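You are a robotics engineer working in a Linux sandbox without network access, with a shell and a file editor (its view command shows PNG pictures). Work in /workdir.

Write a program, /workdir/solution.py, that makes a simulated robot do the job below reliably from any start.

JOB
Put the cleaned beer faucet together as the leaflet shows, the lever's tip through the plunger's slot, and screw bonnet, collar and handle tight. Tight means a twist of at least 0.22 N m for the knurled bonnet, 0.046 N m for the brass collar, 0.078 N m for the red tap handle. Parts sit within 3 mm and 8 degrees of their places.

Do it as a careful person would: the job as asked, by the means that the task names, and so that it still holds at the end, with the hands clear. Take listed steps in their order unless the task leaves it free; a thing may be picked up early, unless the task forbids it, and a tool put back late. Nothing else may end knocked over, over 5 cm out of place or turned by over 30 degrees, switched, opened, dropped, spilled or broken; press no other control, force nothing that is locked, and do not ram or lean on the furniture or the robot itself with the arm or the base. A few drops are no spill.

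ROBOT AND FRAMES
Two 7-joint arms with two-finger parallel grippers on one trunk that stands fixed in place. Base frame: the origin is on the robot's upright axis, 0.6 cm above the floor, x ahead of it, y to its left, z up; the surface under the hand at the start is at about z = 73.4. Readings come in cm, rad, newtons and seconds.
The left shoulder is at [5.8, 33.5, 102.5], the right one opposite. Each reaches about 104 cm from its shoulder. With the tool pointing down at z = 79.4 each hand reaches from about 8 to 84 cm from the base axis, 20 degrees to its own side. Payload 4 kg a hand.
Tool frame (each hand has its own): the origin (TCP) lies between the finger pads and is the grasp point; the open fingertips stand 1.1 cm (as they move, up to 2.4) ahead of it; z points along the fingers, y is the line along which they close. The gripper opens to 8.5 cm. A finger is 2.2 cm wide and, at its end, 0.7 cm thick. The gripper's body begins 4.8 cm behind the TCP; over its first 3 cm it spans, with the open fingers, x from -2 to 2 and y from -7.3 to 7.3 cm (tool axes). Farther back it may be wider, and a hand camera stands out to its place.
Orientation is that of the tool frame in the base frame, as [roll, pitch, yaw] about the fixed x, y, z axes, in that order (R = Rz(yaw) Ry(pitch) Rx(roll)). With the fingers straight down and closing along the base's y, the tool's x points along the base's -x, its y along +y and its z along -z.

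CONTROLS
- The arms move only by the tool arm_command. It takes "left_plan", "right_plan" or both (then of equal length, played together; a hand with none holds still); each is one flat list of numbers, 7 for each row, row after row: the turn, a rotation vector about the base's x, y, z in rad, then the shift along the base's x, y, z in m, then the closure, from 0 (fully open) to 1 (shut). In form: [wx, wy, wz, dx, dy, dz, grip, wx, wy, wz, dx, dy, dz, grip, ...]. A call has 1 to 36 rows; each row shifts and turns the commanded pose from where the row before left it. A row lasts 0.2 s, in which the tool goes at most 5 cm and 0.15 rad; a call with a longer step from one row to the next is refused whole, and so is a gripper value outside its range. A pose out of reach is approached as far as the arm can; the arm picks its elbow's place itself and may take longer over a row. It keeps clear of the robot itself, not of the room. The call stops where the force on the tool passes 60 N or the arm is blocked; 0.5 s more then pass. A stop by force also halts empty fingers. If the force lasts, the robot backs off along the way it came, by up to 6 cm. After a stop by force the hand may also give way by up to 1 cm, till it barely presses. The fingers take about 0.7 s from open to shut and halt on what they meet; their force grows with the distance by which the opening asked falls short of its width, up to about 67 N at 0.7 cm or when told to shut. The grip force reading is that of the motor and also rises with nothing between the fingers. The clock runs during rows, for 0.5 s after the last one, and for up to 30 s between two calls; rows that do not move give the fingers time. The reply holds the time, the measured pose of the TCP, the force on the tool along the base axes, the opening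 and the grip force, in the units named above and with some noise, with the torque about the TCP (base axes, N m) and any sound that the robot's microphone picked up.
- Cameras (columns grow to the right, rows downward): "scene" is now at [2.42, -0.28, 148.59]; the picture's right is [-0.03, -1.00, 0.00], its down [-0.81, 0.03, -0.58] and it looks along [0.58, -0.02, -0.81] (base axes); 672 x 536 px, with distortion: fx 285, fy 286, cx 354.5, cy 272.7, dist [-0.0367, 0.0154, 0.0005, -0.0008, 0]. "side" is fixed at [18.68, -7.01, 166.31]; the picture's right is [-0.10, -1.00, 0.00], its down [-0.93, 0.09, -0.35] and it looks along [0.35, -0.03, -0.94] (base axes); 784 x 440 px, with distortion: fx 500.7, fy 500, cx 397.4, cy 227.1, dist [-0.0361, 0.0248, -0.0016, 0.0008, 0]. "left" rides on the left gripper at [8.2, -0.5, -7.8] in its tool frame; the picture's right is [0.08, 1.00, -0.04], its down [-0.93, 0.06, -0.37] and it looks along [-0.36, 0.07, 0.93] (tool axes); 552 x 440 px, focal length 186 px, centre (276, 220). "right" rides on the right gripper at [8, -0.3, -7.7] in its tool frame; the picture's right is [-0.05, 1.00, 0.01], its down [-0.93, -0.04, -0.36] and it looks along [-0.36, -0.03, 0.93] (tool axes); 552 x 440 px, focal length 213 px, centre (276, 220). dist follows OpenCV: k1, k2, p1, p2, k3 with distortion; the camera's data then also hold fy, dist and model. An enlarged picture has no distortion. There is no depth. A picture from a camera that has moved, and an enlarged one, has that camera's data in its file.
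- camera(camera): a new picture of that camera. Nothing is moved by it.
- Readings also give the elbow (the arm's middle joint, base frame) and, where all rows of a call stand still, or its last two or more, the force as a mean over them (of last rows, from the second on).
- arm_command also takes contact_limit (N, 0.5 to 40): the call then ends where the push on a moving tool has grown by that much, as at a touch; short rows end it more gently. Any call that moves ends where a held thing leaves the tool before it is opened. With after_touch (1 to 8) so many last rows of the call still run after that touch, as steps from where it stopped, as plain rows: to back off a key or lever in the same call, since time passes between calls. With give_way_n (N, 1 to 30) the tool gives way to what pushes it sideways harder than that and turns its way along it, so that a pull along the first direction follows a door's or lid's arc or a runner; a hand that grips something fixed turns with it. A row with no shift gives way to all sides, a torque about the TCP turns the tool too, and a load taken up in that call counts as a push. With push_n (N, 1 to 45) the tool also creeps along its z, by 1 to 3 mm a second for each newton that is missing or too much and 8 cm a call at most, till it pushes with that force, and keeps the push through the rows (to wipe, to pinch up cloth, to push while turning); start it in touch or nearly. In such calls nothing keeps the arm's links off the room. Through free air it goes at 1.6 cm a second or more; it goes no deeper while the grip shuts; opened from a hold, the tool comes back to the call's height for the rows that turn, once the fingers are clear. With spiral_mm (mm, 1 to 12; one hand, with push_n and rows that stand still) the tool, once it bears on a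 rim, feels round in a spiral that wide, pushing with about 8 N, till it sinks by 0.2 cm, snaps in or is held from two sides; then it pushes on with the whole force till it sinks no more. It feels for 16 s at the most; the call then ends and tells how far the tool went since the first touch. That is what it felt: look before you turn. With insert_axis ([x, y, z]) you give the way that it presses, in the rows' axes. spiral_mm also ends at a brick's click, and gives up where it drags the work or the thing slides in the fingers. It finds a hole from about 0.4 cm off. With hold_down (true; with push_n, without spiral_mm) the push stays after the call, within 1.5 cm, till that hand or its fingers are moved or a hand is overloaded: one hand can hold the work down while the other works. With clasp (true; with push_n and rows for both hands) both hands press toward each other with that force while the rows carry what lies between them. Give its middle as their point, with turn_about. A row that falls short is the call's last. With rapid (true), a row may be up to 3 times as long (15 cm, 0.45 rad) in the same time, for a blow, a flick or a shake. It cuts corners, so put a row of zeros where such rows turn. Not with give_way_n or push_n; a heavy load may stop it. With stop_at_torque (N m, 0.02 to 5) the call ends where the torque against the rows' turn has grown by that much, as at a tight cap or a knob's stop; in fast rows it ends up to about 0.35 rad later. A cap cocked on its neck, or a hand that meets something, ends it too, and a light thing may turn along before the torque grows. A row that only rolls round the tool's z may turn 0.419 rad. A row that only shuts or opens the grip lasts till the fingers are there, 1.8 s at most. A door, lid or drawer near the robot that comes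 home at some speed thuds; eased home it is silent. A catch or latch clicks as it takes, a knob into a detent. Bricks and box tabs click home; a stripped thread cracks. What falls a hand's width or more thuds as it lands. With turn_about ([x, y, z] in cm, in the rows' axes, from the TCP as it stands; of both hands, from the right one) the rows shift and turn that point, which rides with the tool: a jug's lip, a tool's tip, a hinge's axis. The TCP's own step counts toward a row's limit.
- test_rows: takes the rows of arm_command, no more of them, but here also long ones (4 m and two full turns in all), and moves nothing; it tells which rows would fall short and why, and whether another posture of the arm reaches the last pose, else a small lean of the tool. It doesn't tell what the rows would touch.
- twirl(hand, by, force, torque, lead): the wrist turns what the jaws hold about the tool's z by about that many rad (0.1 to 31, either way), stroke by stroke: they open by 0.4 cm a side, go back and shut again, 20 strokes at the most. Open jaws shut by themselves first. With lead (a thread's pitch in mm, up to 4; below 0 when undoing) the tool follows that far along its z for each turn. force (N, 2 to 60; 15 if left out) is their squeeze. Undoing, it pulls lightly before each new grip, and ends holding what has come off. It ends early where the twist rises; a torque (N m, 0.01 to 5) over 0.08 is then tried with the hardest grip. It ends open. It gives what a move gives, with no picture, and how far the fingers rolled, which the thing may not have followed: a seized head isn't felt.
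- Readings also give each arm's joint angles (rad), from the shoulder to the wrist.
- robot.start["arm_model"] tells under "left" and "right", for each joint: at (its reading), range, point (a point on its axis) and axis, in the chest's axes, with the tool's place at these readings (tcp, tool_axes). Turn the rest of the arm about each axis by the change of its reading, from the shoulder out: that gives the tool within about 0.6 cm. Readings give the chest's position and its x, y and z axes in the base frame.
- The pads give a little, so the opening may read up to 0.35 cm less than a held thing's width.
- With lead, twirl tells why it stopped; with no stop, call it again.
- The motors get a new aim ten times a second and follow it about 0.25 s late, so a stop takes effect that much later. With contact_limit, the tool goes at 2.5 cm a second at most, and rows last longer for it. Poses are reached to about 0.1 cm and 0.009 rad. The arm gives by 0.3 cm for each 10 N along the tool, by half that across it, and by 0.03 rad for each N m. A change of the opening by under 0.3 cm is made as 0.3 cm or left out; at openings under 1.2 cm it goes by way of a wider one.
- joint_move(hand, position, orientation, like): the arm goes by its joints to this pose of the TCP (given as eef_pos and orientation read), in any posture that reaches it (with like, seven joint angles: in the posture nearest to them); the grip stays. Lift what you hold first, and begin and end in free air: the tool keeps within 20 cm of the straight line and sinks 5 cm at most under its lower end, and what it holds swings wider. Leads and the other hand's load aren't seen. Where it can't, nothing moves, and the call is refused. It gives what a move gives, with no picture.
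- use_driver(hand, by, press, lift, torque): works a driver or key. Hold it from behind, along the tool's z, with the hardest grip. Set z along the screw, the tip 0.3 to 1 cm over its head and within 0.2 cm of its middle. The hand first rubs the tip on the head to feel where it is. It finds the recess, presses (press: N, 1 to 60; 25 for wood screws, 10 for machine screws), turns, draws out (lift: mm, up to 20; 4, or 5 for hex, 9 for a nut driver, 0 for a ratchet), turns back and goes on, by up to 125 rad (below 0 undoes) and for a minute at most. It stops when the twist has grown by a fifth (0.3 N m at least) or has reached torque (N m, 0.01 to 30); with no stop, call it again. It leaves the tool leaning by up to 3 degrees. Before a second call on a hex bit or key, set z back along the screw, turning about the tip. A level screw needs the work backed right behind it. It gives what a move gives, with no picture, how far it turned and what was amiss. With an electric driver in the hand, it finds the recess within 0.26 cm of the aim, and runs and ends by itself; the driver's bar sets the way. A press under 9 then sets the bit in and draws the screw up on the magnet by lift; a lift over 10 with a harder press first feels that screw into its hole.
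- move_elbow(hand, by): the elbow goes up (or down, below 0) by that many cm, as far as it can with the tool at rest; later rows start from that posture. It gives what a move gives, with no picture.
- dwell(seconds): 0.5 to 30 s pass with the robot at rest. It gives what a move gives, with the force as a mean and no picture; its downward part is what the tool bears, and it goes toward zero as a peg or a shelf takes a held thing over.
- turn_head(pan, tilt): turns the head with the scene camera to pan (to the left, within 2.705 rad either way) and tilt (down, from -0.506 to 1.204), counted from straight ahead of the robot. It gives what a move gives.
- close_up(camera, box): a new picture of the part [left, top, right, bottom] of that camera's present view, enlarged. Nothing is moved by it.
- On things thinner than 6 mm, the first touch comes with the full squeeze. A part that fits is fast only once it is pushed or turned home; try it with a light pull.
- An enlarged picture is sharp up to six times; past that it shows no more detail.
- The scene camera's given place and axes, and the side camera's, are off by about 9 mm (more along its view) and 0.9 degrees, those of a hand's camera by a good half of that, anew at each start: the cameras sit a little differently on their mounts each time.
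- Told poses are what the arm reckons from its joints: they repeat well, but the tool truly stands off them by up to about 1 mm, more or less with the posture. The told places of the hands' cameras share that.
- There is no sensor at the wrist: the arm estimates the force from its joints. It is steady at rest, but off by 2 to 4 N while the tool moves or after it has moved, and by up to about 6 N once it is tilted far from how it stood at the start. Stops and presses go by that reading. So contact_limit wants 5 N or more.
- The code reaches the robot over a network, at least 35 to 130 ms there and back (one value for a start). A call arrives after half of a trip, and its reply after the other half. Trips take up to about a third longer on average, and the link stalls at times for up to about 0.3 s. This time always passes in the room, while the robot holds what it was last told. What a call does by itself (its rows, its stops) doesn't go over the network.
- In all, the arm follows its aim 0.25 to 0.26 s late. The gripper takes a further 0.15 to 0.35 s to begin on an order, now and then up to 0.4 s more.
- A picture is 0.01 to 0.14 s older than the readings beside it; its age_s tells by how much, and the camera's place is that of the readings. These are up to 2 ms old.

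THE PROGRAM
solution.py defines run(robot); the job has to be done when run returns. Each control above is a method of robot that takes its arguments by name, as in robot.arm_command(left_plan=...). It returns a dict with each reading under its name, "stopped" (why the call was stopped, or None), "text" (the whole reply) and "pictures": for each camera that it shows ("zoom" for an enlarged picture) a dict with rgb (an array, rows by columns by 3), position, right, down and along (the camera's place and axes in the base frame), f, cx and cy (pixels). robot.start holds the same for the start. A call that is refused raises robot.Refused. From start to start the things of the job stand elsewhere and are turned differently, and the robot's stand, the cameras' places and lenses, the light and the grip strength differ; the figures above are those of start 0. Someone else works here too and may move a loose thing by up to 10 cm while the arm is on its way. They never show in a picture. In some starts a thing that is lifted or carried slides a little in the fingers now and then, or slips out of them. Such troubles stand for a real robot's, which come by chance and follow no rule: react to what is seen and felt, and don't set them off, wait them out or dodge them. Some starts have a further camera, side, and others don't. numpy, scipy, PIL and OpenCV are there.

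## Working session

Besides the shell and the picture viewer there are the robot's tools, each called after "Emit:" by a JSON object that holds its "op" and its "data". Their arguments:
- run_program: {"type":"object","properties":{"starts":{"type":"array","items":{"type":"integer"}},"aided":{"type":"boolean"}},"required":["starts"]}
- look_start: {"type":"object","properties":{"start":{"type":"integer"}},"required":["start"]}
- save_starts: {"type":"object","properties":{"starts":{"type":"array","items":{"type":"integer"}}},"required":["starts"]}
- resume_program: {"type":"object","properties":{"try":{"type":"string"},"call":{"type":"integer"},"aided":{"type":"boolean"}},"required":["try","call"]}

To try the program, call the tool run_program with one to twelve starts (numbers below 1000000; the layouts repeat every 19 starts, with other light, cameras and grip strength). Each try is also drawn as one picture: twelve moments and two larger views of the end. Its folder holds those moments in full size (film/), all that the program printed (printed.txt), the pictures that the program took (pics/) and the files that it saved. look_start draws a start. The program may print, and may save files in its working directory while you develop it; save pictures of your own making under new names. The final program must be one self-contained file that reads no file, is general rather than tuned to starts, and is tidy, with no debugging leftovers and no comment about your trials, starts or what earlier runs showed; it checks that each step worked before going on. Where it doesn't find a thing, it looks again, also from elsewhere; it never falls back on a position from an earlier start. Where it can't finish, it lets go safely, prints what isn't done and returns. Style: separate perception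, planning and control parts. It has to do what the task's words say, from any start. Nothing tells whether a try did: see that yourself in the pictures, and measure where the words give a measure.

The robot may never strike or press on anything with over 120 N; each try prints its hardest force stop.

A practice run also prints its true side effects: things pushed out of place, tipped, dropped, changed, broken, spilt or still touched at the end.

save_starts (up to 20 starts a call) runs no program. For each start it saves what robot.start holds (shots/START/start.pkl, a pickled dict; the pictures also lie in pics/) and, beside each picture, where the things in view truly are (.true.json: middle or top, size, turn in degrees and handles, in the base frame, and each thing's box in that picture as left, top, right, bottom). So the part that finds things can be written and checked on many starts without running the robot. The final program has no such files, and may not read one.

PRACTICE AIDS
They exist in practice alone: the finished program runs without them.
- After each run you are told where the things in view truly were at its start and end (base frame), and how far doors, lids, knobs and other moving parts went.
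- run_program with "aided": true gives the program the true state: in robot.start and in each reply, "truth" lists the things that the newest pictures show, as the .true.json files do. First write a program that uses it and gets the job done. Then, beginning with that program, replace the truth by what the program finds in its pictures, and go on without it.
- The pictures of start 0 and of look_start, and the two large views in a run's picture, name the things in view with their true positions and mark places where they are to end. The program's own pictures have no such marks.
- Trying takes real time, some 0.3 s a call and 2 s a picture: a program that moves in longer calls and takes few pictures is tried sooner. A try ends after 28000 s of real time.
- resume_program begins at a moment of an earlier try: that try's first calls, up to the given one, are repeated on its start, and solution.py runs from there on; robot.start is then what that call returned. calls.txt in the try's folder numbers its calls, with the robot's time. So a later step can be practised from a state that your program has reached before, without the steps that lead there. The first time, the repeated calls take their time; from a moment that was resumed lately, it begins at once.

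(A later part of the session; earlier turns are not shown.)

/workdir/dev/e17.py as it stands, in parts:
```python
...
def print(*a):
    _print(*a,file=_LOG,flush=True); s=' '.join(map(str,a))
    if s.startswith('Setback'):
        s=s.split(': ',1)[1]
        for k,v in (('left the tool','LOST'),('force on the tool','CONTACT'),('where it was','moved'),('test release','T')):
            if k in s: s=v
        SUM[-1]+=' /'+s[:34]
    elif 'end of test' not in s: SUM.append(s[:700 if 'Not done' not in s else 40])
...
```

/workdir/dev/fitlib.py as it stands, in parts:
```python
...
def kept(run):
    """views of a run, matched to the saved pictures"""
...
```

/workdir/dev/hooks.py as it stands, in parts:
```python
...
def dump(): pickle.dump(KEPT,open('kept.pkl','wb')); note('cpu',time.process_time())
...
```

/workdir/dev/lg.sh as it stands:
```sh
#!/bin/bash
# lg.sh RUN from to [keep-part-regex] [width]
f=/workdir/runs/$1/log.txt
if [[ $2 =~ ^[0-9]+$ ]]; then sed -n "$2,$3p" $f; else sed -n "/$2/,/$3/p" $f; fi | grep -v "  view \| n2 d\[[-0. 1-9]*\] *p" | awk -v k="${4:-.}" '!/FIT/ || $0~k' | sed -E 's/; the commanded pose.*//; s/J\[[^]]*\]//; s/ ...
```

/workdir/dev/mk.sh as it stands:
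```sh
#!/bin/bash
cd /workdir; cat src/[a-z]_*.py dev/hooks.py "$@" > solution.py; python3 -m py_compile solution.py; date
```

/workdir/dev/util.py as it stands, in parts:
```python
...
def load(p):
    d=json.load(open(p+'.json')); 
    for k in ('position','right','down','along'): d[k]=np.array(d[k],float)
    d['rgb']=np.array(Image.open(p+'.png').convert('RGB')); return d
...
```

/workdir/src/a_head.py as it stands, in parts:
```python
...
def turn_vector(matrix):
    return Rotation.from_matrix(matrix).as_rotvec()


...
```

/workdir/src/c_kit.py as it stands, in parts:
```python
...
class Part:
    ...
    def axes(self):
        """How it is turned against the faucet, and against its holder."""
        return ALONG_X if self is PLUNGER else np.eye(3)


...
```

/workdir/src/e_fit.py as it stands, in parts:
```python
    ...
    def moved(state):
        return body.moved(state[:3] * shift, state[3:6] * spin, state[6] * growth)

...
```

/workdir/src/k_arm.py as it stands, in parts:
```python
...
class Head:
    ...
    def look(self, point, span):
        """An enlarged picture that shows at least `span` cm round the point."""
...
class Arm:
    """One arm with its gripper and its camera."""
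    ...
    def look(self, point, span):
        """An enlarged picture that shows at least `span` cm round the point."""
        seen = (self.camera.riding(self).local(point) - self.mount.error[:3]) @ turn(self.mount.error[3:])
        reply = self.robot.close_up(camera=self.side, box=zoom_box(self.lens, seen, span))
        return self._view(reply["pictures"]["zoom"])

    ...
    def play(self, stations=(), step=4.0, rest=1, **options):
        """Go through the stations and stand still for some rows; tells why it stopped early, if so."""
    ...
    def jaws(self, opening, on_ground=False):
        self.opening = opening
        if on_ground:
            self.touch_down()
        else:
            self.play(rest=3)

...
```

```bash
cd /workdir && grep -n "TRUE valve" runs/036_start145/log.txt | tail -2; dev/lg.sh 036_start145 592 760 "black" 150 | awk 'NR<14 || NR>95' | head -70; sed -n 1,163p src/c_kit.py | grep -n "Part(" -A2
```

```text
313:    TRUE valve plunger ([64.6, -12.7, 81.1], -99.0, 176, [80.2, 82.1])
327:    TRUE valve plunger ([65.3, -7.3, 81.1], -99.0, 169, [80.0, 82.2])
## recover black  cpu 333
 [769.4] r n3 d[0. 0. 0.] p[60.86 -8.32 89.53] lean[-0.00 0.00] yaw-1.83 f[-0.5 0.2 -1.1] w2.81 g0.0 
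 [770.9] r n4 d[0. -0. 4.18] p[60.86 -8.34 93.75] lean[-0.00 0.00] yaw-1.83 f[-0.1 1. -0.9] w2.81 g0.0 
 [772.3] r n4 d[4.61 2.54 -2.12] p[65.47 -5.7 91.62] lean[0.00 0.00] yaw-1.60 f[0. 0.8 -0.7] w4.0 g0.1 
 TRUE black  ([60.8, -9.7, 74.6], 99.0, 90, [73.5, 75.7])
 FIT black  [65.63 -5.55 83.52] z [-0. 0. 1.] sup0.43 0.43 0.53 ERR[4.83 4.14 9.16]
 FIT black  [65.53 -5.80 86.04] z [-0.00 -0. 1.] sup0.23 0.23 0.43 ERR[4.73 3.89 11.68]
 [774.3] r n4 d[-6. 0. -0.12] p[59.47 -5.75 91.47] lean[0.00 -0.] yaw-1.60 f[1.1 1.1 -0.7] w4.0 g0.0 
 TRUE black  ([60.8, -9.7, 74.6], 99.0, 90, [73.5, 75.7])
 FIT black  [65.49 -5.55 83.51] z [-0.00 0. 1.] sup0.20 0.33 0.24 ERR[4.7 4.15 9.15]
 FIT black  [65.56 -5.80 86.04] z [0.00 -0.00 1.] sup0.10 0.17 0.24 ERR[4.76 3.89 11.68]
 [775.6] r n1 d[-0.01 0.03 0.] p[59.5 -5.75 91.45] lean[0.00 0.00] yaw-1.60 f[1. 1. -0.6] w4.0 g0.0 
 [779.5] r n16 d[-19.47 -52.25 8.5] p[39.95 -57.92 100.07] lean[0.00 0.00] yaw-2.19 f[1. 1.2 -1.2] w4.0 g0.0 
 FIT black  [60.08 -9.78 74.51] z [0.72 0.10 0.68] sup0.60 0.6 0.5 ERR[-0.55 -0.06 0.08]
 plan black  seats 3.95 left [0.01 -0.06 0. 0.27] proper_holds 1.78
 [928.9] r n1 d[0.05 0.02 0.01] p[60.03 -9.68 91.23] lean[0.00 -0.15] yaw0.00 f[-0.7 0.4 -0.6] w2.88 g0.0 
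 [933.1] r n18 d[-19.93 -48.35 8.8] p[40.13 -57.94 100.04] lean[0.00 -0.00] yaw-2.20 f[0.3 0.7 -0.3] w2.88 g0.0 
 [937.8] l n20 d[20.64 -67.74 -8.88] p[60.76 -9.79 91.21] lean[0.02 -0.05] yaw0.28 f[-0.9 -1. -0.3] w2.84 g0.2 
 FIT black  [60.68 -9.83 74.52] z [0.71 0.12 0.68] sup0.59 0.59 0.75 ERR[0.05 -0.1 0.09]
 FIT black  [60.66 -9.84 74.49] z [0.73 0.12 0.66] sup0.56 0.56 0.75 ERR[0.04 -0.11 0.06]
 [943.5] l n4 d[0.11 -0.08 -10.04] cl12 p[60.84 -9.89 81.21] lean[0.01 -0.05] yaw0.17 f[-0.2 -1. 0.3] w2.84 g0.1 
 FIT black  [60.43 -9.82 74.52] z [0.71 0.12 0.68] sup0.22 0.22 0.45 ERR[-0.2 -0.09 0.09]
 FIT black  [60.99 -8.83 74.52] z [0.72 0.05 0.68] sup0.16 0.16 0.66 ERR[0.37 0.87 0.09]
Setback with the black : the black ball washer isn't where it was.
## recover black  cpu 434
 [945.7] l n3 d[0. 0. 0.] p[60.84 -9.89 81.23] lean[0.01 -0.05] yaw0.17 f[-0.2 -1. 0.3] w2.84 g0.0 
 [947.1] l n4 d[0.09 -0.09 4.35] p[60.94 -9.99 85.58] lean[0.01 -0.04] yaw0.17 f[-0.4 -1.3 -1.7] w2.84 g0.1 
 [952.9] l n19 d[-20.94 67.99 8.89] p[40.18 58.06 99.99] lean[-0.00 -0.00] yaw2.20 f[0.2 -3.1 1.1] w2.84 g0.0 
76:PLUNGER = Part("valve plunger", [
77-    Turned([(0, 0), (0.415, 0), (0.592, 0.16), (0.592, 2.792), (0.393, 2.839), (0.393, 3.693),
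78-            (0.592, 3.775), (0.592, 4.395), (0.407, 4.6), (0.842, 4.6), (0.941, 4.707),
--
82:LEVER = Part("ball lever", [
83-    Turned([(0, 1.73), (0.626, 1.73), (0.684, 1.86), (0.704, 1.94), (0.704, 2.75), (0.684, 2.83),
84-            (0.626, 2.94), (0.442, 2.94), (0.442, 4.2), (0.412, 4.21), (0.439, 4.35), (0.439, 6.12),
--
90:BLACK_WASHER = Part("black ball washer", ring(0.58, 0.941, 0.5), looks_black,
91-                    width=1.88, hold=0.25, depth=0.7, seat=2.39, leeway=0.4, holders=ON_PEGS)
92:BLUE_WASHER = Part("blue friction washer", ring(0.58, 0.941, 0.3), looks_blue,
93-                   width=1.88, hold=0.15, depth=0.65, seat=2.89, leeway=0.4, holders=ON_PEGS)
94:BONNET = Part("knurled bonnet", [
95-    Turned([(1.15, 0), (1.487, 0), (1.487, 1.91), (1.196, 2.245), (0.605, 2.245), (0.555, 2.175),
96-            (0.555, 1.9), (1.15, 1.9)])],
--
98:COLLAR = Part("brass collar", [
99-    Turned([(0.552, 0), (0.944, 0), (0.944, 1), (0.552, 1), (0.485, 0.92), (0.485, 0.08)])],
100-    looks_brass, width=1.88, hold=0.6, depth=0.42, seat=4.52, leeway=0.35, tight=3.87, torque=0.18)
101:HANDLE = Part("red tap handle", [
102-    Turned([(0, 0), (0.882, 0), (0.882, 1.218), (0.823, 1.218), (1.237, 6.9), (1.217, 7.3),
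103-            (1.12, 7.57), (0.96, 7.785), (0.74, 7.94), (0.45, 8.03), (0, 8.05)])],
```

```bash
cd /workdir && cat dev/e14.py dev/strip.py dev/endtruth.py; dev/mk.sh dev/e14.py; python3 -c "import ast;ast.parse(open('solution.py').read())"
```

```text
_run=run
def run(robot):
    try: truth_in(robot.start); _run(robot)
    except Exception: print(traceback.format_exc()[-700:])
    finally: dump()
import glob,re
s=''.join(open(f).read() for f in sorted(glob.glob('/workdir/src/[a-z]_*.py')))
s=''.join(l for l in s.splitlines(True) if not l.rstrip().endswith('# DEV'))
s=re.sub(r'\n        view = View\(picture, self.mount\)\n        return view\n','\n        return View(picture, self.mount)\n',s)
open('/workdir/solution.py','w').write(s.rstrip()+'\n')
import pickle,sys,glob
for r in sys.argv[1:]:
  for d in sorted(glob.glob('/workdir/runs/'+r)):
    K=pickle.load(open(d+'/kept.pkl','rb')); T=K[-1]['truth']
    print(d.split('/')[-1], ' '.join('%s:%s y%d t%d'%(n.split()[-1][:4],T[n]['centre'],T[n]['yaw'],T[n]['tilt']) for n in T if any(w in n for w in ('plunger','lever','faucet'))))
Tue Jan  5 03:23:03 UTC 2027
```

Emit:
{"op": "run_program", "data": {"starts": [147,148,149,150,151,152,153,154], "aided": true}}

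```text
start 147: the program ran to its end; ended at 1024 s after 303 calls; force stops 0; side effects: none; picture: runs/037_start147/film.png
truly, at the start (base frame, cm): valve plunger middle [53.5, -37.9, 76.2], turned -108.0 degrees; ball lever middle [48.1, -3.2, 77.9], turned -129.0 degrees; black ball washer middle [44.6, -0.8, 75.8], turned -130.0 degrees; blue friction washer middle [48.6, 3.4, 75.7], turned 50.0 degrees; knurled bonnet middle [51.5, 6.3, 75.7], turned 76.0 degrees; brass collar middle [54.4, 1.3, 75.1], turned -40.0 degrees; red tap handle middle [57.6, 5.2, 78.7], turned 110.0 degrees; drying board middle [50.6, 1.4, 75.1], turned -133.0 degrees; plunger rest middle [53.8, -36.9, 74.9], turned -108.0 degrees
truly, at the end (base frame, cm): valve plunger middle [56.8, -24.9, 81.7], turned -104.0 degrees; ball lever middle [57.2, -23.3, 84.6], turned 76.0 degrees; black ball washer middle [57.2, -23.3, 84.5], turned 177.0 degrees; blue friction washer middle [57.3, -23.3, 85.0], turned 72.0 degrees; knurled bonnet middle [57.2, -23.3, 84.4], turned -125.0 degrees; brass collar middle [57.2, -23.3, 86.4], turned -4.0 degrees; red tap handle middle [57.2, -23.3, 91.1], turned 114.0 degrees; white spacer middle [36.8, -68.6, 75.7], turned -151.0 degrees; scrap tray middle [45.0, -70.9, 75.1], turned -119.0 degrees; white spacer middle [27.2, -75.2, 75.7], turned -128.0 degrees; rubber bumper middle [30.3, -81.5, 74.6], turned -104.0 degrees; rubber bumper middle [38.1, -83.5, 74.6], turned -104.0 degrees; plunger rest middle [53.8, -36.9, 74.9], turned -108.0 degrees; black rod grip middle [47.8, -85.9, 77.3], turned -104.0 degrees
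Setback with the ball lever: stopped in row 10 (right hand): the held thing left the tool; the commanded pose is now the measured one.
Setback with the ball lever: it has to be taken anew from above.
The faucet is together; bonnet, collar and handle are tight.

start 148: the program ran to its end; ended at 781 s after 226 calls; force stops 0; side effects: none; picture: runs/037_start148/film.png
truly, at the start (base frame, cm): valve plunger middle [56.1, -39.7, 77.1], turned -98.0 degrees; ball lever middle [57.2, -1.1, 78.9], turned -89.0 degrees; black ball washer middle [51.6, -1.2, 76.7], turned -95.0 degrees; blue friction washer middle [51.6, 4.1, 76.6], turned -93.0 degrees; knurled bonnet middle [52.4, 9.6, 76.6], turned 31.0 degrees; brass collar middle [57.3, 3.0, 76.0], turned -42.0 degrees; red tap handle middle [58.2, 9.8, 79.5], turned 72.0 degrees; plunger rest middle [56.2, -38.8, 75.8], turned -98.0 degrees; drying board middle [54.3, 4.3, 76.0], turned -89.0 degrees; white spacer middle [51.9, -57.0, 76.4], turned -125.0 degrees
truly, at the end (base frame, cm): valve plunger middle [65.5, -16.0, 82.4], turned -93.0 degrees; ball lever middle [65.6, -14.5, 85.1], turned -92.0 degrees; black ball washer middle [65.6, -14.5, 85.1], turned -116.0 degrees; blue friction washer middle [65.6, -14.5, 85.5], turned -76.0 degrees; knurled bonnet middle [65.6, -14.5, 84.9], turned 38.0 degrees; brass collar middle [65.6, -14.5, 86.8], turned 22.0 degrees; red tap handle middle [65.6, -14.5, 91.4], turned 118.0 degrees; white spacer middle [51.9, -57.0, 76.4], turned -125.0 degrees; white spacer middle [46.4, -72.8, 76.4], turned -68.0 degrees; rubber bumper middle [51.3, -77.0, 75.6], turned -92.0 degrees; plunger rest middle [56.2, -38.8, 75.8], turned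 -98.0 degrees; rubber bumper middle [59.3, -77.3, 75.6], turned -92.0 degrees; black rod grip middle [69.3, -77.7, 78.4], turned -92.0 degrees; scrap tray middle [73.7, -66.2, 76.0], turned -142.0 degrees
The faucet is together; bonnet, collar and handle are tight.

start 149: the program ran to its end; ended at 799 s after 218 calls; force stops 0; side effects: none; picture: runs/037_start149/film.png
truly, at the start (base frame, cm): valve plunger middle [63.1, -37.9, 76.9], turned -98.0 degrees; ball lever middle [73.1, -3.3, 78.4], turned 7.0 degrees; black ball washer middle [67.9, -3.4, 76.5], turned -69.0 degrees; blue friction washer middle [66.3, 1.6, 76.4], turned -52.0 degrees; knurled bonnet middle [63.3, 6.9, 76.4], turned 166.0 degrees; brass collar middle [70.1, 3.8, 75.8], turned -73.0 degrees; red tap handle middle [70.3, 9.8, 79.3], turned -43.0 degrees; plunger rest middle [63.2, -37.0, 75.6], turned -98.0 degrees; faucet leaflet middle [81.3, -36.0, 86.8], turned -101.0 degrees; white spacer middle [33.6, -62.2, 76.4], turned -145.0 degrees; scrap tray middle [49.7, -68.2, 75.9], turned -163.0 degrees
truly, at the end (base frame, cm): valve plunger middle [59.4, -23.3, 82.1], turned -104.0 degrees; ball lever middle [59.7, -21.8, 84.8], turned 83.0 degrees; black ball washer middle [59.8, -21.8, 84.8], turned -101.0 degrees; blue friction washer middle [59.8, -21.8, 85.2], turned -84.0 degrees; knurled bonnet middle [59.8, -21.8, 84.6], turned -175.0 degrees; brass collar middle [59.7, -21.8, 86.5], turned -2.0 degrees; red tap handle middle [59.7, -21.8, 91.0], turned 39.0 degrees; white spacer middle [33.6, -62.2, 76.4], turned -145.0 degrees; scrap tray middle [49.7, -68.2, 75.9], turned -163.0 degrees; white spacer middle [34.8, -73.3, 76.4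], turned -104.0 degrees; rubber bumper middle [40.9, -82.0, 75.3], turned -104.0 degrees; black rod grip middle [50.6, -84.4, 78.5], turned -104.0 degrees; plunger rest middle [63.2, -37.0, 75.6], turned -97.0 degrees
The faucet is together; bonnet, collar and handle are tight.

start 150: the program ran to its end; ended at 864 s after 239 calls; force stops 0; side effects: none; picture: runs/037_start150/film.png
truly, at the start (base frame, cm): valve plunger middle [61.0, -25.2, 76.6], turned -75.0 degrees; ball lever middle [54.6, 16.6, 78.4], turned -58.0 degrees; black ball washer middle [49.9, 13.7, 76.2], turned -44.0 degrees; blue friction washer middle [46.8, 18.2, 76.1], turned -44.0 degrees; knurled bonnet middle [43.3, 21.7, 76.1], turned 73.0 degrees; brass collar middle [50.8, 20.8, 75.4], turned -24.0 degrees; red tap handle middle [48.7, 26.0, 79.0], turned 159.0 degrees; plunger rest middle [60.8, -24.3, 75.3], turned -75.0 degrees; drying board middle [49.3, 19.8, 75.5], turned -58.0 degrees; faucet leaflet middle [81.1, -17.6, 88.2], turned -93.0 degrees
truly, at the end (base frame, cm): valve plunger middle [55.3, -7.6, 81.9], turned -84.0 degrees; ball lever middle [55.1, -6.0, 84.7], turned -88.0 degrees; black ball washer middle [55.1, -6.0, 84.6], turned -12.0 degrees; blue friction washer middle [55.1, -6.1, 85.0], turned -10.0 degrees; knurled bonnet middle [55.2, -6.1, 84.5], turned -29.0 degrees; brass collar middle [55.1, -6.0, 86.4], turned -176.0 degrees; red tap handle middle [55.1, -6.0, 91.0], turned 21.0 degrees; white spacer middle [50.7, -59.9, 75.9], turned -68.0 degrees; white spacer middle [49.7, -63.1, 75.9], turned -83.0 degrees; rubber bumper middle [50.6, -70.0, 75.0], turned -83.0 degrees; rubber bumper middle [58.5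, -69.1, 75.0], turned -83.0 degrees; black rod grip middle [68.4, -67.9, 77.6], turned -83.0 degrees; scrap tray middle [69.3, -55.3, 75.5], turned -46.0 degrees
The faucet is together; bonnet, collar and handle are tight.

start 151: the program ran to its end; ended at 822 s after 223 calls; force stops 0; side effects: none; picture: runs/037_start151/film.png
truly, at the start (base frame, cm): valve plunger middle [69.0, -15.9, 75.5], turned -40.0 degrees; ball lever middle [53.7, 24.9, 77.2], turned -63.0 degrees; black ball washer middle [48.9, 22.6, 75.1], turned -50.0 degrees; blue friction washer middle [46.3, 27.2, 75.0], turned 105.0 degrees; knurled bonnet middle [43.3, 32.7, 74.9], turned -98.0 degrees; brass collar middle [50.0, 30.2, 74.3], turned -7.0 degrees; red tap handle middle [50.3, 34.8, 77.8], turned 98.0 degrees; drying board middle [48.9, 28.5, 74.4], turned -63.0 degrees; plunger rest middle [68.3, -15.3, 74.2], turned -40.0 degrees
truly, at the end (base frame, cm): valve plunger middle [62.6, 6.7, 80.6], turned -81.0 degrees; ball lever middle [62.4, 8.3, 83.3], turned -80.0 degrees; black ball washer middle [62.3, 8.3, 83.3], turned 4.0 degrees; blue friction washer middle [62.4, 8.2, 83.6], turned 86.0 degrees; knurled bonnet middle [62.4, 8.3, 83.1], turned -82.0 degrees; brass collar middle [62.4, 8.3, 85.0], turned 112.0 degrees; red tap handle middle [62.4, 8.3, 89.4], turned -151.0 degrees; white spacer middle [54.4, -52.8, 74.9], turned -44.0 degrees; rubber bumper middle [60.9, -55.9, 74.0], turned -81.0 degrees; white spacer middle [62.9, -44.1, 74.9], turned -89.0 degrees; rubber bumper middle [68.8, -54.5, 74.0], turned -81.0 degrees; drying board middle [48.9, 28.5, 74.4], turned -63.0 degrees; red player middle [64.3, -81.9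, 74.1], turned -81.0 degrees
The faucet is together; bonnet, collar and handle are tight.

start 152: the program ran to its end; ended at 1438 s after 349 calls; force stops 0; side effects: none; picture: runs/037_start152/film.png
truly, at the start (base frame, cm): valve plunger middle [59.7, -33.6, 75.8], turned -103.0 degrees; ball lever middle [54.0, 7.2, 77.5], turned -69.0 degrees; black ball washer middle [48.8, 5.1, 75.4], turned -57.0 degrees; blue friction washer middle [46.8, 10.1, 75.3], turned -64.0 degrees; knurled bonnet middle [46.1, 14.1, 75.3], turned -115.0 degrees; brass collar middle [50.4, 13.4, 74.6], turned 43.0 degrees; red tap handle middle [49.7, 18.8, 78.2], turned 97.0 degrees; drying board middle [49.4, 11.2, 74.7], turned -69.0 degrees; plunger rest middle [59.9, -32.7, 74.5], turned -103.0 degrees
truly, at the end (base frame, cm): valve plunger middle [57.1, -14.4, 81.0], turned -89.0 degrees; ball lever middle [57.1, -12.9, 83.8], turned -89.0 degrees; black ball washer middle [57.1, -12.8, 83.7], turned -73.0 degrees; blue friction washer middle [57.1, -12.9, 84.1], turned -83.0 degrees; knurled bonnet middle [57.1, -12.9, 83.5], turned 30.0 degrees; brass collar middle [57.1, -12.9, 85.5], turned 157.0 degrees; red tap handle middle [57.1, -12.9, 90.0], turned 167.0 degrees; white spacer middle [48.6, -56.9, 75.2], turned -56.0 degrees; white spacer middle [48.2, -67.5, 75.2], turned -89.0 degrees; rubber bumper middle [46.1, -76.1, 74.3], turned -89.0 degrees; scrap tray middle [58.8, -63.7, 74.7], turned -56.0 degrees; rubber bumper middle [54.1, -75.9, 74.3], turned -89.0 degrees; black rod grip middle [64.1, -75.8, 76.9], turned -89.0 degrees; plunger rest middle [60.6, -32.8, 74.5], turned -99.0 degrees
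Setback with the valve plunger: stopped in row 7 (right hand): the held thing left the tool; the commanded pose is now the measured one.
Setback with the knurled bonnet: stopped in row 6 (right hand): the held thing left the tool; the commanded pose is now the measured one.
The faucet is together; bonnet, collar and handle are tight.

start 153: the program ran to its end; ended at 724 s after 226 calls; force stops 0; side effects: none; picture: runs/037_start153/film.png
truly, at the start (base frame, cm): valve plunger middle [72.3, -19.2, 75.6], turned -75.0 degrees; ball lever middle [55.2, 12.3, 77.3], turned -50.0 degrees; black ball washer middle [51.2, 9.0, 75.2], turned 130.0 degrees; blue friction washer middle [47.8, 12.9, 75.1], turned 140.0 degrees; knurled bonnet middle [43.7, 14.9, 75.1], turned 48.0 degrees; brass collar middle [50.6, 17.1, 74.5], turned 21.0 degrees; red tap handle middle [47.2, 20.5, 77.9], turned -162.0 degrees; drying board middle [49.8, 14.6, 74.6], turned -50.0 degrees; plunger rest middle [72.1, -18.3, 74.4], turned -75.0 degrees
truly, at the end (base frame, cm): valve plunger middle [63.7, -5.2, 80.7], turned -80.0 degrees; ball lever middle [63.4, -3.7, 83.3], turned -88.0 degrees; black ball washer middle [63.4, -3.7, 83.2], turned 168.0 degrees; blue friction washer middle [63.5, -3.7, 83.6], turned 106.0 degrees; knurled bonnet middle [63.4, -3.7, 83.1], turned 137.0 degrees; brass collar middle [63.4, -3.7, 84.9], turned -143.0 degrees; red tap handle middle [63.4, -3.7, 89.3], turned 61.0 degrees; white spacer middle [57.1, -58.5, 75.0], turned -20.0 degrees; white spacer middle [64.0, -51.7, 75.0], turned -121.0 degrees; rubber bumper middle [62.5, -67.8, 74.2], turned -80.0 degrees; rubber bumper middle [70.3, -66.5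, 74.2], turned -80.0 degrees
Setback with the ball lever: stopped in row 3 (right hand): the held thing left the tool; the commanded pose is now the measured one.
The faucet is together; bonnet, collar and handle are tight.

start 154: the program ran to its end; ended at 973 s after 279 calls; force stops 0; side effects: none; picture: runs/037_start154/film.png
truly, at the start (base frame, cm): valve plunger middle [61.0, -28.7, 76.2], turned -56.0 degrees; ball lever middle [50.7, 13.4, 78.0], turned -95.0 degrees; black ball washer middle [45.1, 13.8, 75.8], turned -106.0 degrees; blue friction washer middle [45.6, 19.2, 75.7], turned 88.0 degrees; knurled bonnet middle [45.2, 23.9, 75.7], turned -85.0 degrees; brass collar middle [51.0, 20.9, 75.1], turned 56.0 degrees; red tap handle middle [50.4, 26.6, 78.6], turned -62.0 degrees; drying board middle [48.4, 19.1, 75.1], turned -95.0 degrees; plunger rest middle [60.5, -27.9, 74.9], turned -56.0 degrees
truly, at the end (base frame, cm): valve plunger middle [58.4, -5.6, 81.5], turned -98.0 degrees; ball lever middle [58.6, -4.1, 84.2], turned -108.0 degrees; black ball washer middle [58.5, -4.1, 84.2], turned -118.0 degrees; blue friction washer middle [58.6, -4.0, 84.6], turned 78.0 degrees; knurled bonnet middle [58.6, -4.0, 84.0], turned 153.0 degrees; brass collar middle [58.6, -4.1, 85.9], turned -35.0 degrees; red tap handle middle [58.6, -4.1, 90.5], turned -178.0 degrees; white spacer middle [41.6, -60.1, 75.7], turned -65.0 degrees; rubber bumper middle [38.4, -64.9, 74.6], turned -98.0 degrees; white spacer middle [45.8, -47.0, 75.7], turned -89.0 degrees; rubber bumper middle [46.3, -65.9, 74.6], turned -98.0 degrees; black rod grip middle [56.2, -67.3, 77.6], turned -98.0 degrees; scrap tray middle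 [54.5, -55.8, 75.1], turned -71.0 degrees; red player middle [33.9, -90.8, 74.8], turned -98.0 degrees; red player middle [41.8, -91.8, 74.8], turned -98.0 degrees; plunger rest middle [60.5, -27.9, 74.9], turned -56.0 degrees
Setback with the ball lever: stopped in row 21 (left hand): the held thing left the tool; the commanded pose is now the measured one.
The faucet is together; bonnet, collar and handle are tight.
```

```bash
cd /workdir && sed -n 1,163p src/c_kit.py; python3 - <<'E'
import pickle,glob,numpy as np
for d in sorted(glob.glob('runs/03[0-7]_*')):
    try: K=pickle.load(open(d+'/kept.pkl','rb'))
    except Exception: continue
    T=K[-1]['truth']
    if 'ball lever' not in T: continue
    l,p=T['ball lever'],T['valve plunger']
    if np.hypot(*(np.array(l['centre'])-p['centre'])[:2])>2.2: continue
    print(d[5:].replace('_start','/'), 'dy%d pt%d lt%d'%((l['yaw']-p['yaw']+90)%180-90, (p['tilt']+90)%180-90, l['tilt']), end='; ')
E
```

```text
# The kit as drawn; each kit is some percent larger or smaller, which is measured.
# A part has its origin at the foot, the end that goes on first, and z along its axis.
# The faucet has its origin where bore and neck cross, and x along the bore to the rear.

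ALONG_X, UPSIDE_DOWN = turn(Y * np.pi / 2), turn(Y * np.pi)
FAUCET_HEIGHT, PLATE_TOP, NECK_TOP, REAR_FACE = 7.79, -7.15, 2.21, 3.09
BALL_MIDDLE, STEM_TOP = 1.84, 5.87
BOARD_TOP, SOCKET_FLOOR, PEG_SHOULDER = 0.8, 1.0, 1.8
SOCKET, HANDLE_PEG = (5.43, 2.78, BOARD_TOP), (-5.43, 2.78, BOARD_TOP)
WASHER_PEGS = (5.43, -2.78, BOARD_TOP), (0, -2.78, BOARD_TOP)
NOSE_ON_REST = (-2.19, 0, 2.46)
SHANK_RADIUS, SLOT_WIDTH, SLOT_START, SLOT_END = 0.592, 0.58, 1.13, 2.05


def ring(inner, outer, height):
    return [Turned([(inner, 0), (outer, 0), (outer, height), (inner, height)])]


def stud(radius, height, origin):
    return Turned([(0, 0), (radius, 0), (radius, height), (0, height)], origin)


def looks_black(red, green, blue):
    return (np.maximum(red, blue) < 1.45 * np.minimum(red, blue)) & (green < 0.8)


def looks_blue(red, green, blue):
    return blue > 1.3 * red


def looks_red(red, green, blue):
    return red > 1.7 * green


def looks_brass(red, green, blue):
    return (green > 1.2 * blue) & (red < 1.7 * green)


def looks_steel(red, green, blue):
    return np.maximum(red, blue) < 1.8 * np.minimum(red, blue)


@dataclass(frozen=True, eq=False)
class Part:
    name: str
    solids: list
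    looks: callable         # tells which colours can be this part's
    width: float            # between the pads
    hold: float             # from the foot to the point that the pads close on
    depth: float            # how far the fingertips reach past that point
    seat: float             # where, on its way into the faucet, the foot comes to rest
    mouth: float = STEM_TOP  # where the foot first meets the faucet
    leeway: float = 0.25    # how far short of its seat it may stay
    tight: float = None     # where the foot is once screwed down
    torque: float = 0.0     # N m, well above what counts as tight
    keyed: bool = False     # fits only two ways round its axis
    squeeze: float = 0.5    # how far the jaws are told to close past its width
    stand_off: float = 2.2  # how far before the faucet it waits while the hand looks
    stand: str = "board"    # where it is left to dry
    holders: tuple = ()     # the places for its foot on that stand

    @property
    def height(self):
        return self.solids[0].profile[:, 1].max()

    @property
    def long(self):
        return self.height > 2 * self.width

    @property
    def axes(self):
        """How it is turned against the faucet, and against its holder."""
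        return ALONG_X if self is PLUNGER else np.eye(3)


PLUNGER = Part("valve plunger", [
    Turned([(0, 0), (0.415, 0), (0.592, 0.16), (0.592, 2.792), (0.393, 2.839), (0.393, 3.693),
            (0.592, 3.775), (0.592, 4.395), (0.407, 4.6), (0.842, 4.6), (0.941, 4.707),
            (0.941, 5.319), (0.69, 5.319), (0.69, 6.07), (0.51, 6.3), (0, 6.3)])],
    looks_brass, width=1.88, hold=5.9, depth=1.0, seat=-1.62, mouth=REAR_FACE, keyed=True,
    squeeze=0.8, stand_off=1.0, stand="rest", holders=(NOSE_ON_REST,))
LEVER = Part("ball lever", [
    Turned([(0, 1.73), (0.626, 1.73), (0.684, 1.86), (0.704, 1.94), (0.704, 2.75), (0.684, 2.83),
            (0.626, 2.94), (0.442, 2.94), (0.442, 4.2), (0.412, 4.21), (0.439, 4.35), (0.439, 6.12),
            (0.41, 6.26), (0.349, 6.38), (0, 6.38)]),
    block((-0.37, 0.37), (-0.2, 0.2), (0, 1.8), drawn=False)],
    looks_steel, width=0.88, hold=5.2, depth=1.4, seat=-0.51, mouth=NECK_TOP, keyed=True,
    holders=((*SOCKET[:2], SOCKET_FLOOR),))
ON_PEGS = tuple((x, y, PEG_SHOULDER) for x, y, _ in WASHER_PEGS)
BLACK_WASHER = Part("black ball washer", ring(0.58, 0.941, 0.5), looks_black,
                    width=1.88, hold=0.25, depth=0.7, seat=2.39, leeway=0.4, holders=ON_PEGS)
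BLUE_WASHER = Part("blue friction washer", ring(0.58, 0.941, 0.3), looks_blue,
                   width=1.88, hold=0.15, depth=0.65, seat=2.89, leeway=0.4, holders=ON_PEGS)
BONNET = Part("knurled bonnet", [
    Turned([(1.15, 0), (1.487, 0), (1.487, 1.91), (1.196, 2.245), (0.605, 2.245), (0.555, 2.175),
            (0.555, 1.9), (1.15, 1.9)])],
    looks_steel, width=2.96, hold=1.25, depth=0.9, seat=1.7, leeway=0.35, tight=1.35, torque=0.45)
COLLAR = Part("brass collar", [
    Turned([(0.552, 0), (0.944, 0), (0.944, 1), (0.552, 1), (0.485, 0.92), (0.485, 0.08)])],
    looks_brass, width=1.88, hold=0.6, depth=0.42, seat=4.52, leeway=0.35, tight=3.87, torque=0.18)
HANDLE = Part("red tap handle", [
    Turned([(0, 0), (0.882, 0), (0.882, 1.218), (0.823, 1.218), (1.237, 6.9), (1.217, 7.3),
            (1.12, 7.57), (0.96, 7.785), (0.74, 7.94), (0.45, 8.03), (0, 8.05)])],
    looks_red, width=2.46, hold=6.9, depth=1.9, seat=5.5, leeway=0.27, tight=4.87, torque=0.21)
PARTS = PLUNGER, LEVER, BLACK_WASHER, BLUE_WASHER, BONNET, COLLAR, HANDLE
WASHERS = BLACK_WASHER, BLUE_WASHER

FAUCET = [
    block((-5.42, 5.42), (-3.41, 3.41), (-FAUCET_HEIGHT, PLATE_TOP)),
    block((1.01, 1.97), (-0.91, 0.91), (PLATE_TOP, -1)),
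    *(stud(0.31, 0.22, (x, y, PLATE_TOP)) for x in (-4.55, 4.55) for y in (-2.565, 2.565)),
    Turned([(0, -2.965), (0.7, -2.965), (1.103, -2.47), (1.103, 1.113), (1.342, 1.113),
            (1.342, 1.911), (1.103, 1.911), (1.103, 1.99), (1.303, 2.1), (1.303, REAR_FACE),
            (0.8, REAR_FACE), (0.66, 2.94), (0.66, -2), (0, -2)], axes=ALONG_X),
    Turned([(0.735, 0.9), (1.05, 0.9), (1.05, 2.15), (1.02, NECK_TOP), (0.827, NECK_TOP),
            (0.735, 2.11)]),
    Turned([(0, 0), (0.6, 0), (0.82, 3.4), (0, 3.4)], (-3.55, 0, -3.9), turn(0.36 * Y), drawn=False)]
STEM = [Turned(LEVER.solids[0].profile, Z * (LEVER.seat - BALL_MIDDLE))]
BOARD = [block((-8.39, 8.39), (-5.44, 5.44), (0, BOARD_TOP)),
         Turned([(0.7, 0), (0.985, 0), (0.985, 2.0), (0.7, 2.0)], SOCKET),
         stud(0.37, 1.0, HANDLE_PEG),
         *(Turned([(0, 0), (0.65, 0), (0.65, 1), (0.37, 1), (0.37, 1.7), (0, 1.7)], peg)
           for peg in WASHER_PEGS)]
LOADED_BOARD = BOARD + [stud(0.941, 0.4, (x, y, PEG_SHOULDER)) for x, y, _ in WASHER_PEGS]
REST = [block((-3.18, 3.18), (-2.17, 2.17), (0, 0.62)),
        *(block((x - 0.25, x + 0.25), (-1.08, 1.08), (0.62, 2.33)) for x in (-1.59, 1.83))]
LOADED_REST = REST + [Turned(PLUNGER.solids[0].profile, NOSE_ON_REST, ALONG_X)]
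LEAFLET = [Hull([(x, y + back, z) for x in (-21.3, 21.3) for y, z in ((0, 0), (13.6, 26.8))
                 for back in (0, 0.3)])]


def fingertip_reach(opening):
    """How far the fingertips stand ahead of the TCP; the fingers swing on links."""
    return 2.4 - 5.715 + np.sqrt(5.715 ** 2 - ((opening - 1.182) / 2) ** 2)


@lru_cache(maxsize=64)
def pads(opening):
    """The two finger pads, in the tool's frame."""
    corner = np.linspace(0, np.pi / 2, 7)
    rim = [(1.1, -3.742), *zip(0.604 + 0.496 * np.cos(corner), 0.496 * (np.sin(corner) - 1))]
    return [Hull([(sx * x, sy * (opening / 2 + y), fingertip_reach(opening) + z)
                  for x, z in rim for sx in (-1, 1) for y in (-0.005, 0.653)]) for sy in (-1, 1)]


@lru_cache(maxsize=64)
def gripper(opening):
    """The hand as coarse solids in the tool's frame; the first four are the fingers."""
    inner, tip = opening / 2, fingertip_reach(opening)
    sections = ((1.1, [(inner, tip), (inner + 0.66, tip), (inner, tip - 3.8), (inner + 0.66, tip - 3.8)]),
                (0.8, [(inner + 0.5, tip - 0.55), (inner + 1.0, tip - 0.55), (inner + 1.4, tip - 1.3),
                       (inner + 0.5, tip - 4), (inner + 1.45, tip - 4)]),
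                (1.4, [(inner + 0.2, tip - 3.8), (inner + 1.5, tip - 3.3), (inner + 3.1, tip - 4.6),
                       (6.2 + 0.13 * opening, -6.2), (6.2 + 0.13 * opening, -9), (1, -9)]),
                (2.0, [(inner + 0.2, tip - 3.9), (inner + 1.4, tip - 3.9), (0.7, -8), (2.2, -8)]))
    links = [Hull([(x, side * y, z) for y, z in section for x in (-half, half)])
             for half, section in sections for side in (-1, 1)]
    return links + [block((-3.1, 3.1), (-4.3, 4.3), (-14, -6.3)), block((-4.6, 4.6), (-4.6, 4.6), (-36, -14))]


HAND_CAMERA = block((3, 9.6), (-1.8, 1.8), (-11, -6.8))


030/109 dy-7 pt4 lt0; 030/111 dy6 pt3 lt0; 030/112 dy-2 pt5 lt0; 030/113 dy-9 pt2 lt0; 031/103 dy-4 pt8 lt0; 031/104 dy-9 pt0 lt0; 031/114 dy-5 pt3 lt0; 031/115 dy0 pt8 lt0; 031/116 dy1 pt10 lt0; 031/117 dy-3 pt3 lt0; 032/116 dy0 pt11 lt0; 032/118 dy-5 pt7 lt0; 032/119 dy-2 pt11 lt0; 032/120 dy-2 pt-11 lt0; 032/121 dy0 pt11 lt0; 032/122 dy-10 pt0 lt0; 032/123 dy-2 pt3 lt0; 032/124 dy-3 pt9 lt0; 033/125 dy-10 pt1 lt0; 033/126 dy-4 pt8 lt0; 033/127 dy0 pt11 lt0; 033/128 dy0 pt11 lt0; 033/129 dy-3 pt8 lt0; 033/131 dy-10 pt1 lt0; 033/132 dy-3 pt10 lt0; 033/133 dy0 pt5 lt0; 033/134 dy0 pt9 lt0; 034/130 dy7 pt1 lt0; 034/136 dy-11 pt0 lt0; 034/138 dy0 pt10 lt0; 034/139 dy-10 pt0 lt0; 034/140 dy-4 pt8 lt0; 036/142 dy-9 pt-1 lt0; 036/145 dy-8 pt0 lt0; 037/147 dy0 pt1 lt0; 037/148 dy1 pt10 lt0; 037/149 dy7 pt0 lt0; 037/150 dy-4 pt8 lt0; 037/151 dy1 pt8 lt0; 037/152 dy0 pt-11 lt0; 037/153 dy-8 pt2 lt0; 037/154 dy-10 pt0 lt0; 
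```

```bash
cd /workdir && cat > dev/t23.py <<'E'
import pickle,glob,sys,numpy as np
for r in sys.argv[1:]:
  for d in sorted(glob.glob('/workdir/runs/'+r)):
    try: K=pickle.load(open(d+'/kept.pkl','rb'))
    except Exception: continue
    out=[];last=None
    for k in K:
        T=k['truth']
        if 'ball lever' not in T or not k['state']: continue
        l,p=T['ball lever'],T['valve plunger']
        if np.hypot(*(np.array(p['centre'])-k['state']['faucet'][0])[:2])>8: continue
        on=np.hypot(*(np.array(l['centre'])-p['centre'])[:2])<2.2
        s=('dy%d '%((l['yaw']-p['yaw']+90)%180-90) if on else '')+'pt%d'%((p['tilt']+90)%180-90)
        if s!=last: w=k['tag'].split(); out.append(w[0][:3]+'.'+w[-1][:3]+' '+s); last=s
    print(d[14:].replace('_start','/'),' | '.join(out))
E
python3 dev/t23.py '037*' '033*'; python3 - <<'E'
import pickle
K=pickle.load(open('/workdir/runs/037_start148/kept.pkl','rb'))
for n in ('valve plunger','ball lever'): print(K[-1]['truth'][n])
E
```

```text
037/147 ins.plu pt0 | ins.plu pt11 | ins.lev dy-77 pt11 | rec.lev dy-72 pt1 | ins.lev pt2 | ins.lev dy79 pt2 | ins.lev dy8 pt2 | ins.was dy8 pt1 | tig.han dy2 pt1 | tig.han dy0 pt1
037/148 ins.plu pt10 | ins.lev dy1 pt10
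037/149 ins.plu pt1 | ins.lev dy7 pt1 | ins.lev dy7 pt3 | ins.was dy7 pt0
037/150 ins.plu pt2 | ins.plu pt11 | ins.lev dy-1 pt11 | ins.lev dy0 pt11 | tig.han dy-3 pt9 | tig.han dy-4 pt8
037/151 ins.plu pt0 | ins.plu pt6 | ins.lev dy0 pt6 | ins.lev dy1 pt7 | tig.col dy1 pt8
037/152 rec.plu pt-40 | ins.plu pt-10 | ins.plu pt-24 | ins.plu pt-15 | ins.lev dy0 pt-15 | ins.lev dy0 pt-11
037/153 ins.plu pt1 | ins.plu pt3 | rec.lev dy-1 pt11 | ins.lev pt11 | ins.lev dy-1 pt11 | tig.col dy-2 pt11 | tig.han dy-7 pt4 | tig.han dy-8 pt2
037/154 ins.plu pt1 | ins.plu pt4 | ins.lev dy-21 pt4 | ins.lev dy-3 pt9 | ins.was dy-2 pt11 | tig.han dy-10 pt0
033/125 ins.plu pt1 | ins.plu pt9 | ins.plu pt11 | ins.lev dy0 pt11 | tig.col dy-6 pt6 | tig.col dy-7 pt4 | tig.han dy-10 pt0 | tig.han dy-10 pt1
033/126 ins.plu pt1 | ins.plu pt11 | ins.lev dy0 pt11 | tig.han dy-3 pt10 | tig.han dy-4 pt8
033/127 ins.plu pt4 | ins.plu pt11 | ins.lev dy1 pt11 | tig.han dy0 pt11
033/128 ins.plu pt1 | ins.plu pt6 | ins.lev dy52 pt6 | ins.lev dy0 pt11
033/129 ins.plu pt1 | ins.plu pt8 | ins.lev dy-1 pt8 | ins.was dy0 pt8 | tig.han dy-1 pt8 | tig.han dy-3 pt8
033/131 ins.plu pt1 | ins.plu pt2 | ins.lev dy0 pt2 | tig.col dy-9 pt2 | tig.col dy-9 pt1 | ins.han dy-9 pt0 | tig.han dy-11 pt1 | tig.han dy-10 pt1
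033/132 ins.plu pt1 | ins.plu pt11 | ins.lev dy0 pt11 | ins.was dy-1 pt11 | tig.han dy-2 pt10 | tig.han dy-3 pt10
033/133 ins.plu pt1 | ins.plu pt5 | ins.lev dy0 pt5
033/134 ins.plu pt2 | ins.plu pt8 | ins.lev dy0 pt8 | ins.lev dy0 pt9
{'name': 'valve plunger', 'centre': [65.5, -16.0, 82.4], 'size': [6.3, 1.9, 1.9], 'yaw': -93.0, 'tilt': 10, 'foot_top_z': [81.3, 83.5]}
{'name': 'ball lever', 'centre': [65.6, -14.5, 85.1], 'size': [1.4, 1.4, 6.4], 'yaw': -92.0, 'tilt': 0, 'foot_top_z': [82.0, 88.3]}
```

```bash
cd /workdir && grep -h "'by'" runs/037_start148/log.txt runs/037_start154/log.txt | sed -E 's/p\[.*J\[[^]]*\]//' | cut -c1-520; for f in dev/e{4,5,6,7,8,9,10,11,12,13,15,16,18}.py; do echo "$f: $(head -2 $f | tr '\n' ' ' | cut -c1-120) | $(grep -c -i 'twirl\|moment' $f)"; done
```

```text
  [359.2] r  {'by': 31, 'force': 15, 'torque': 0.45, 'lead': 1.5}  fingers rolled: 16.93 | strokes: 6
  [399.9] r  {'by': 31, 'force': 15, 'torque': 0.45, 'lead': 1.5}  fingers rolled: 6.493 | strokes: 4 | stopped: the twist at the wrist rose to the torque asked for
  [420.3] r  {'by': 31, 'force': 15, 'torque': 0.45, 'lead': 1.5}  fingers rolled: 0.017 | strokes: 2 | stopped: the twist at the wrist rose to the torque asked for
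  [543.2] r  {'by': 31, 'force': 15, 'torque': 0.18, 'lead': 1.5}  fingers rolled: 16.93 | strokes: 6
  [587.1] r  {'by': 31, 'force': 15, 'torque': 0.18, 'lead': 1.5}  fingers rolled: 7.156 | strokes: 4 | stopped: the twist at the wrist rose to the torque asked for
  [605.1] r  {'by': 31, 'force': 15, 'torque': 0.18, 'lead': 1.5}  fingers rolled: 0.035 | strokes: 2 | stopped: the twist at the wrist rose to the torque asked for
  [710.2] r  {'by': 31, 'force': 15, 'torque': 0.21, 'lead': 1.5}  fingers rolled: 16.755 | strokes: 6
  [753.2] r  {'by': 31, 'force': 15, 'torque': 0.21, 'lead': 1.5}  fingers rolled: 6.65 | strokes: 4 | stopped: the twist at the wrist rose to the torque asked for
  [773.6] r  {'by': 31, 'force': 15, 'torque': 0.21, 'lead': 1.5}  fingers rolled: 0.035 | strokes: 2 | stopped: the twist at the wrist rose to the torque asked for
  [510.1] r  {'by': 31, 'force': 15, 'torque': 0.45, 'lead': 1.5}  fingers rolled: 16.93 | strokes: 6
  [537.3] r  {'by': 31, 'force': 15, 'torque': 0.45, 'lead': 1.5}  fingers rolled: 2.059 | strokes: 3 | stopped: the twist at the wrist rose to the torque asked for
  [553.4] r  {'by': 31, 'force': 15, 'torque': 0.45, 'lead': 1.5}  fingers rolled: 0.017 | strokes: 2 | stopped: the twist at the wrist rose to the torque asked for
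  [679.8] l  {'by': 31, 'force': 15, 'torque': 0.18, 'lead': 1.5}  fingers rolled: 14.486 | strokes: 6
  [754.2] l  {'by': 31, 'force': 15, 'torque': 0.18, 'lead': 1.5}  fingers rolled: 12.043 | strokes: 7 | stopped: the twist at the wrist rose to the torque asked for
  [771.6] l  {'by': 31, 'force': 15, 'torque': 0.18, 'lead': 1.5}  fingers rolled: 0.035 | strokes: 2 | stopped: the twist at the wrist rose to the torque asked for
  [877.8] l  {'by': 31, 'force': 15, 'torque': 0.21, 'lead': 1.5}  fingers rolled: 14.486 | strokes: 6
  [949.4] l  {'by': 31, 'force': 15, 'torque': 0.21, 'lead': 1.5}  fingers rolled: 12.147 | strokes: 7 | stopped: the twist at the wrist rose to the torque asked for
  [964.5] l  {'by': 31, 'force': 15, 'torque': 0.21, 'lead': 1.5}  fingers rolled: 0.035 | strokes: 2 | stopped: the twist at the wrist rose to the torque asked for
dev/e4.py: def run(robot):     L,R=Arm(robot,'left'),Arm(robot,'right')  | 0
dev/e5.py: def run(robot):   try:  | 0
dev/e6.py: def run(robot):   try:  | 0
dev/e7.py: def run(robot):   try:  | 0
dev/e8.py: def run(robot):   try:  | 1
dev/e9.py: def run(robot):   try:  | 2
dev/e10.py: def run(robot):   try:  | 1
dev/e11.py: def run(robot):   try:  | 0
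dev/e12.py: def run(robot):   try:  | 0
dev/e13.py: def run(robot):   try:  | 0
dev/e15.py: # Recovery test: each part is once let go a few cm over free table, in a tumbling pose. import random  | 0
dev/e16.py: def run(robot):     try:  | 0
dev/e18.py: # Which hold keeps a handle steady that was picked up lying (practice only) def run(robot):  | 0
```

```bash
cd /workdir && cat dev/e10.py | head -40; dev/lg.sh 037_start148 "insert ball lever" "pick black" XX 140; sed -n 60,84p runs/037_start148/calls.txt | cut -c1-70; grep -n twirl runs/037_start148/calls.txt | cut -c1-90
```

```text
def run(robot):
  try:
    L,R,F=setup(robot); z=L.position[2]
    name,ts=('knurled bonnet',(.2,.3,.4,.5,.7,.9,1.2,1.6,2.2)) if z<86.5 else ('brass collar',(.046,.075,.1,.15,.2,.3,.4,.6,.9)) if z<90 else ('red tap handle',(.078,.12,.16,.2,.3,.4,.6,.9,1.3))
    for t in ts:
        r=L.call('twirl',hand='left',by=3.0,force=15,torque=t,lead=1.5); print('     ',t,[(n[:6],TRUTH[n]['yaw']) for n in (name,'knurled bonnet','ball lever','brass collar') if n in TRUTH])
  finally: dump()
## insert lever cpu 66
 [147.6] r n19 d[4.42 -13.27 9.74] p[61.65 -14.32 94.11] lean[0.01 0.00] yaw-1.61 f[-0.6 0.1 -1.5] w0.88 g29.2 
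 [148.8] r n3 d[4. -0.18 -1.] p[65.61 -14.53 93.06] lean[0.01 0.00] yaw-1.61 f[-1.7 -0.4 -0.6] w0.88 g29.6 
 TRUE lever ([65.6, -14.5, 90.0], -92.0, 0, [86.8, 93.2])
 [151.6] r n2 d[-0.01 0.03 -1.81] cl12 p[65.6 -14.45 91.27] lean[0.01 0.00] yaw-1.60 f[-0.8 -1.6 1.4] w0.88 g29.8 
 [156.4] r n22 d[0. 0. -4.02] cl8 p[65.63 -14.53 88.22] lean[0.01 0.00] yaw-1.60 f[-1.2 -1.4 2.1] w0.88 g29.7 stopped in row 17 (right hand)
 at [0.01 -0.01 0.02]
 at [0.01 -0.01 0.02]
 at [0.01 -0.01 0.02]
 [157.9] r n3 d[0. 0. 0.] p[65.63 -14.54 88.22] lean[0.01 0.00] yaw-1.60 f[-1.1 -1.4 1.6] w1.88 g0.1 
 [159.3] r n4 d[0.02 -0.01 4.2] p[65.59 -14.56 92.4] lean[0.01 0.00] yaw-1.60 f[0.3 -0.1 -0.7] w1.88 g0.1 
 TRUE lever ([65.6, -14.5, 85.1], -92.0, 0, [82.0, 88.3])
 along lever -0.50
## pick black  cpu 68
60 143.1 s arm_command
61 147.6 s arm_command
62 147.7 s close_up
63 148.8 s arm_command
64 148.8 s close_up
65 148.9 s close_up
66 149.4 s close_up
67 151.6 s arm_command
68 152.5 s arm_command
69 156.4 s arm_command
70 157.9 s arm_command
71 159.3 s arm_command
72 159.3 s close_up
73 169.3 s arm_command
74 169.3 s close_up
75 174.8 s arm_command
76 174.8 s close_up
77 178.1 s arm_command
78 179.0 s arm_command
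79 180.0 s arm_command
80 181.7 s arm_command
81 183.5 s arm_command
82 188.8 s arm_command
83 188.9 s close_up
84 190.0 s arm_command
134:134 359.2 s twirl
137:137 399.9 s twirl
143:143 420.3 s twirl
171:171 543.2 s twirl
178:178 587.1 s twirl
181:181 605.1 s twirl
208:208 710.2 s twirl
215:215 753.2 s twirl
221:221 773.6 s twirl
```

```bash
cd /workdir && cat > dev/e19.py <<'E'
def run(robot):
  try:
    R=Arm(robot,'right'); R.opening=0.38; home=R.pose; out=[]
    last=[None]
    _c=R._call
    def c(*a,**k): last[0]=_c(*a,**k); return last[0]
    R._call=c
    for a in [0,2,4,6,8,10,12,14,16,12,8,4,0,0,-4,-8,-12,-16,-20,-16,-12,-8,-4,0,0]:
        R.play([home.moved(spin=Z*np.radians(a))],rest=3); r=last[0]
        R.look(R.position-7*Z,6)
        l,p=TRUTH['ball lever'],TRUTH['valve plunger']
        out.append('%d:%.1f m%.3f dy%d pt%d'%(a,np.degrees(turn_vector(R.axes@home.axes.T)[2]),r['right_moment'][2],l['yaw']-p['yaw'],p['tilt']))
    print(' | '.join(out)); print([k for k in r])
    R.jaws(1.9); robot.dwell(seconds=20); R.look(R.position-7*Z,6); print(TRUTH['ball lever']['yaw'],TRUTH['valve plunger']['tilt'])
  except Exception: print(traceback.format_exc()[-700:])
  finally: dump()
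E
dev/mk.sh dev/e19.py
```

```text
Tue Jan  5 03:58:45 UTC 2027
```

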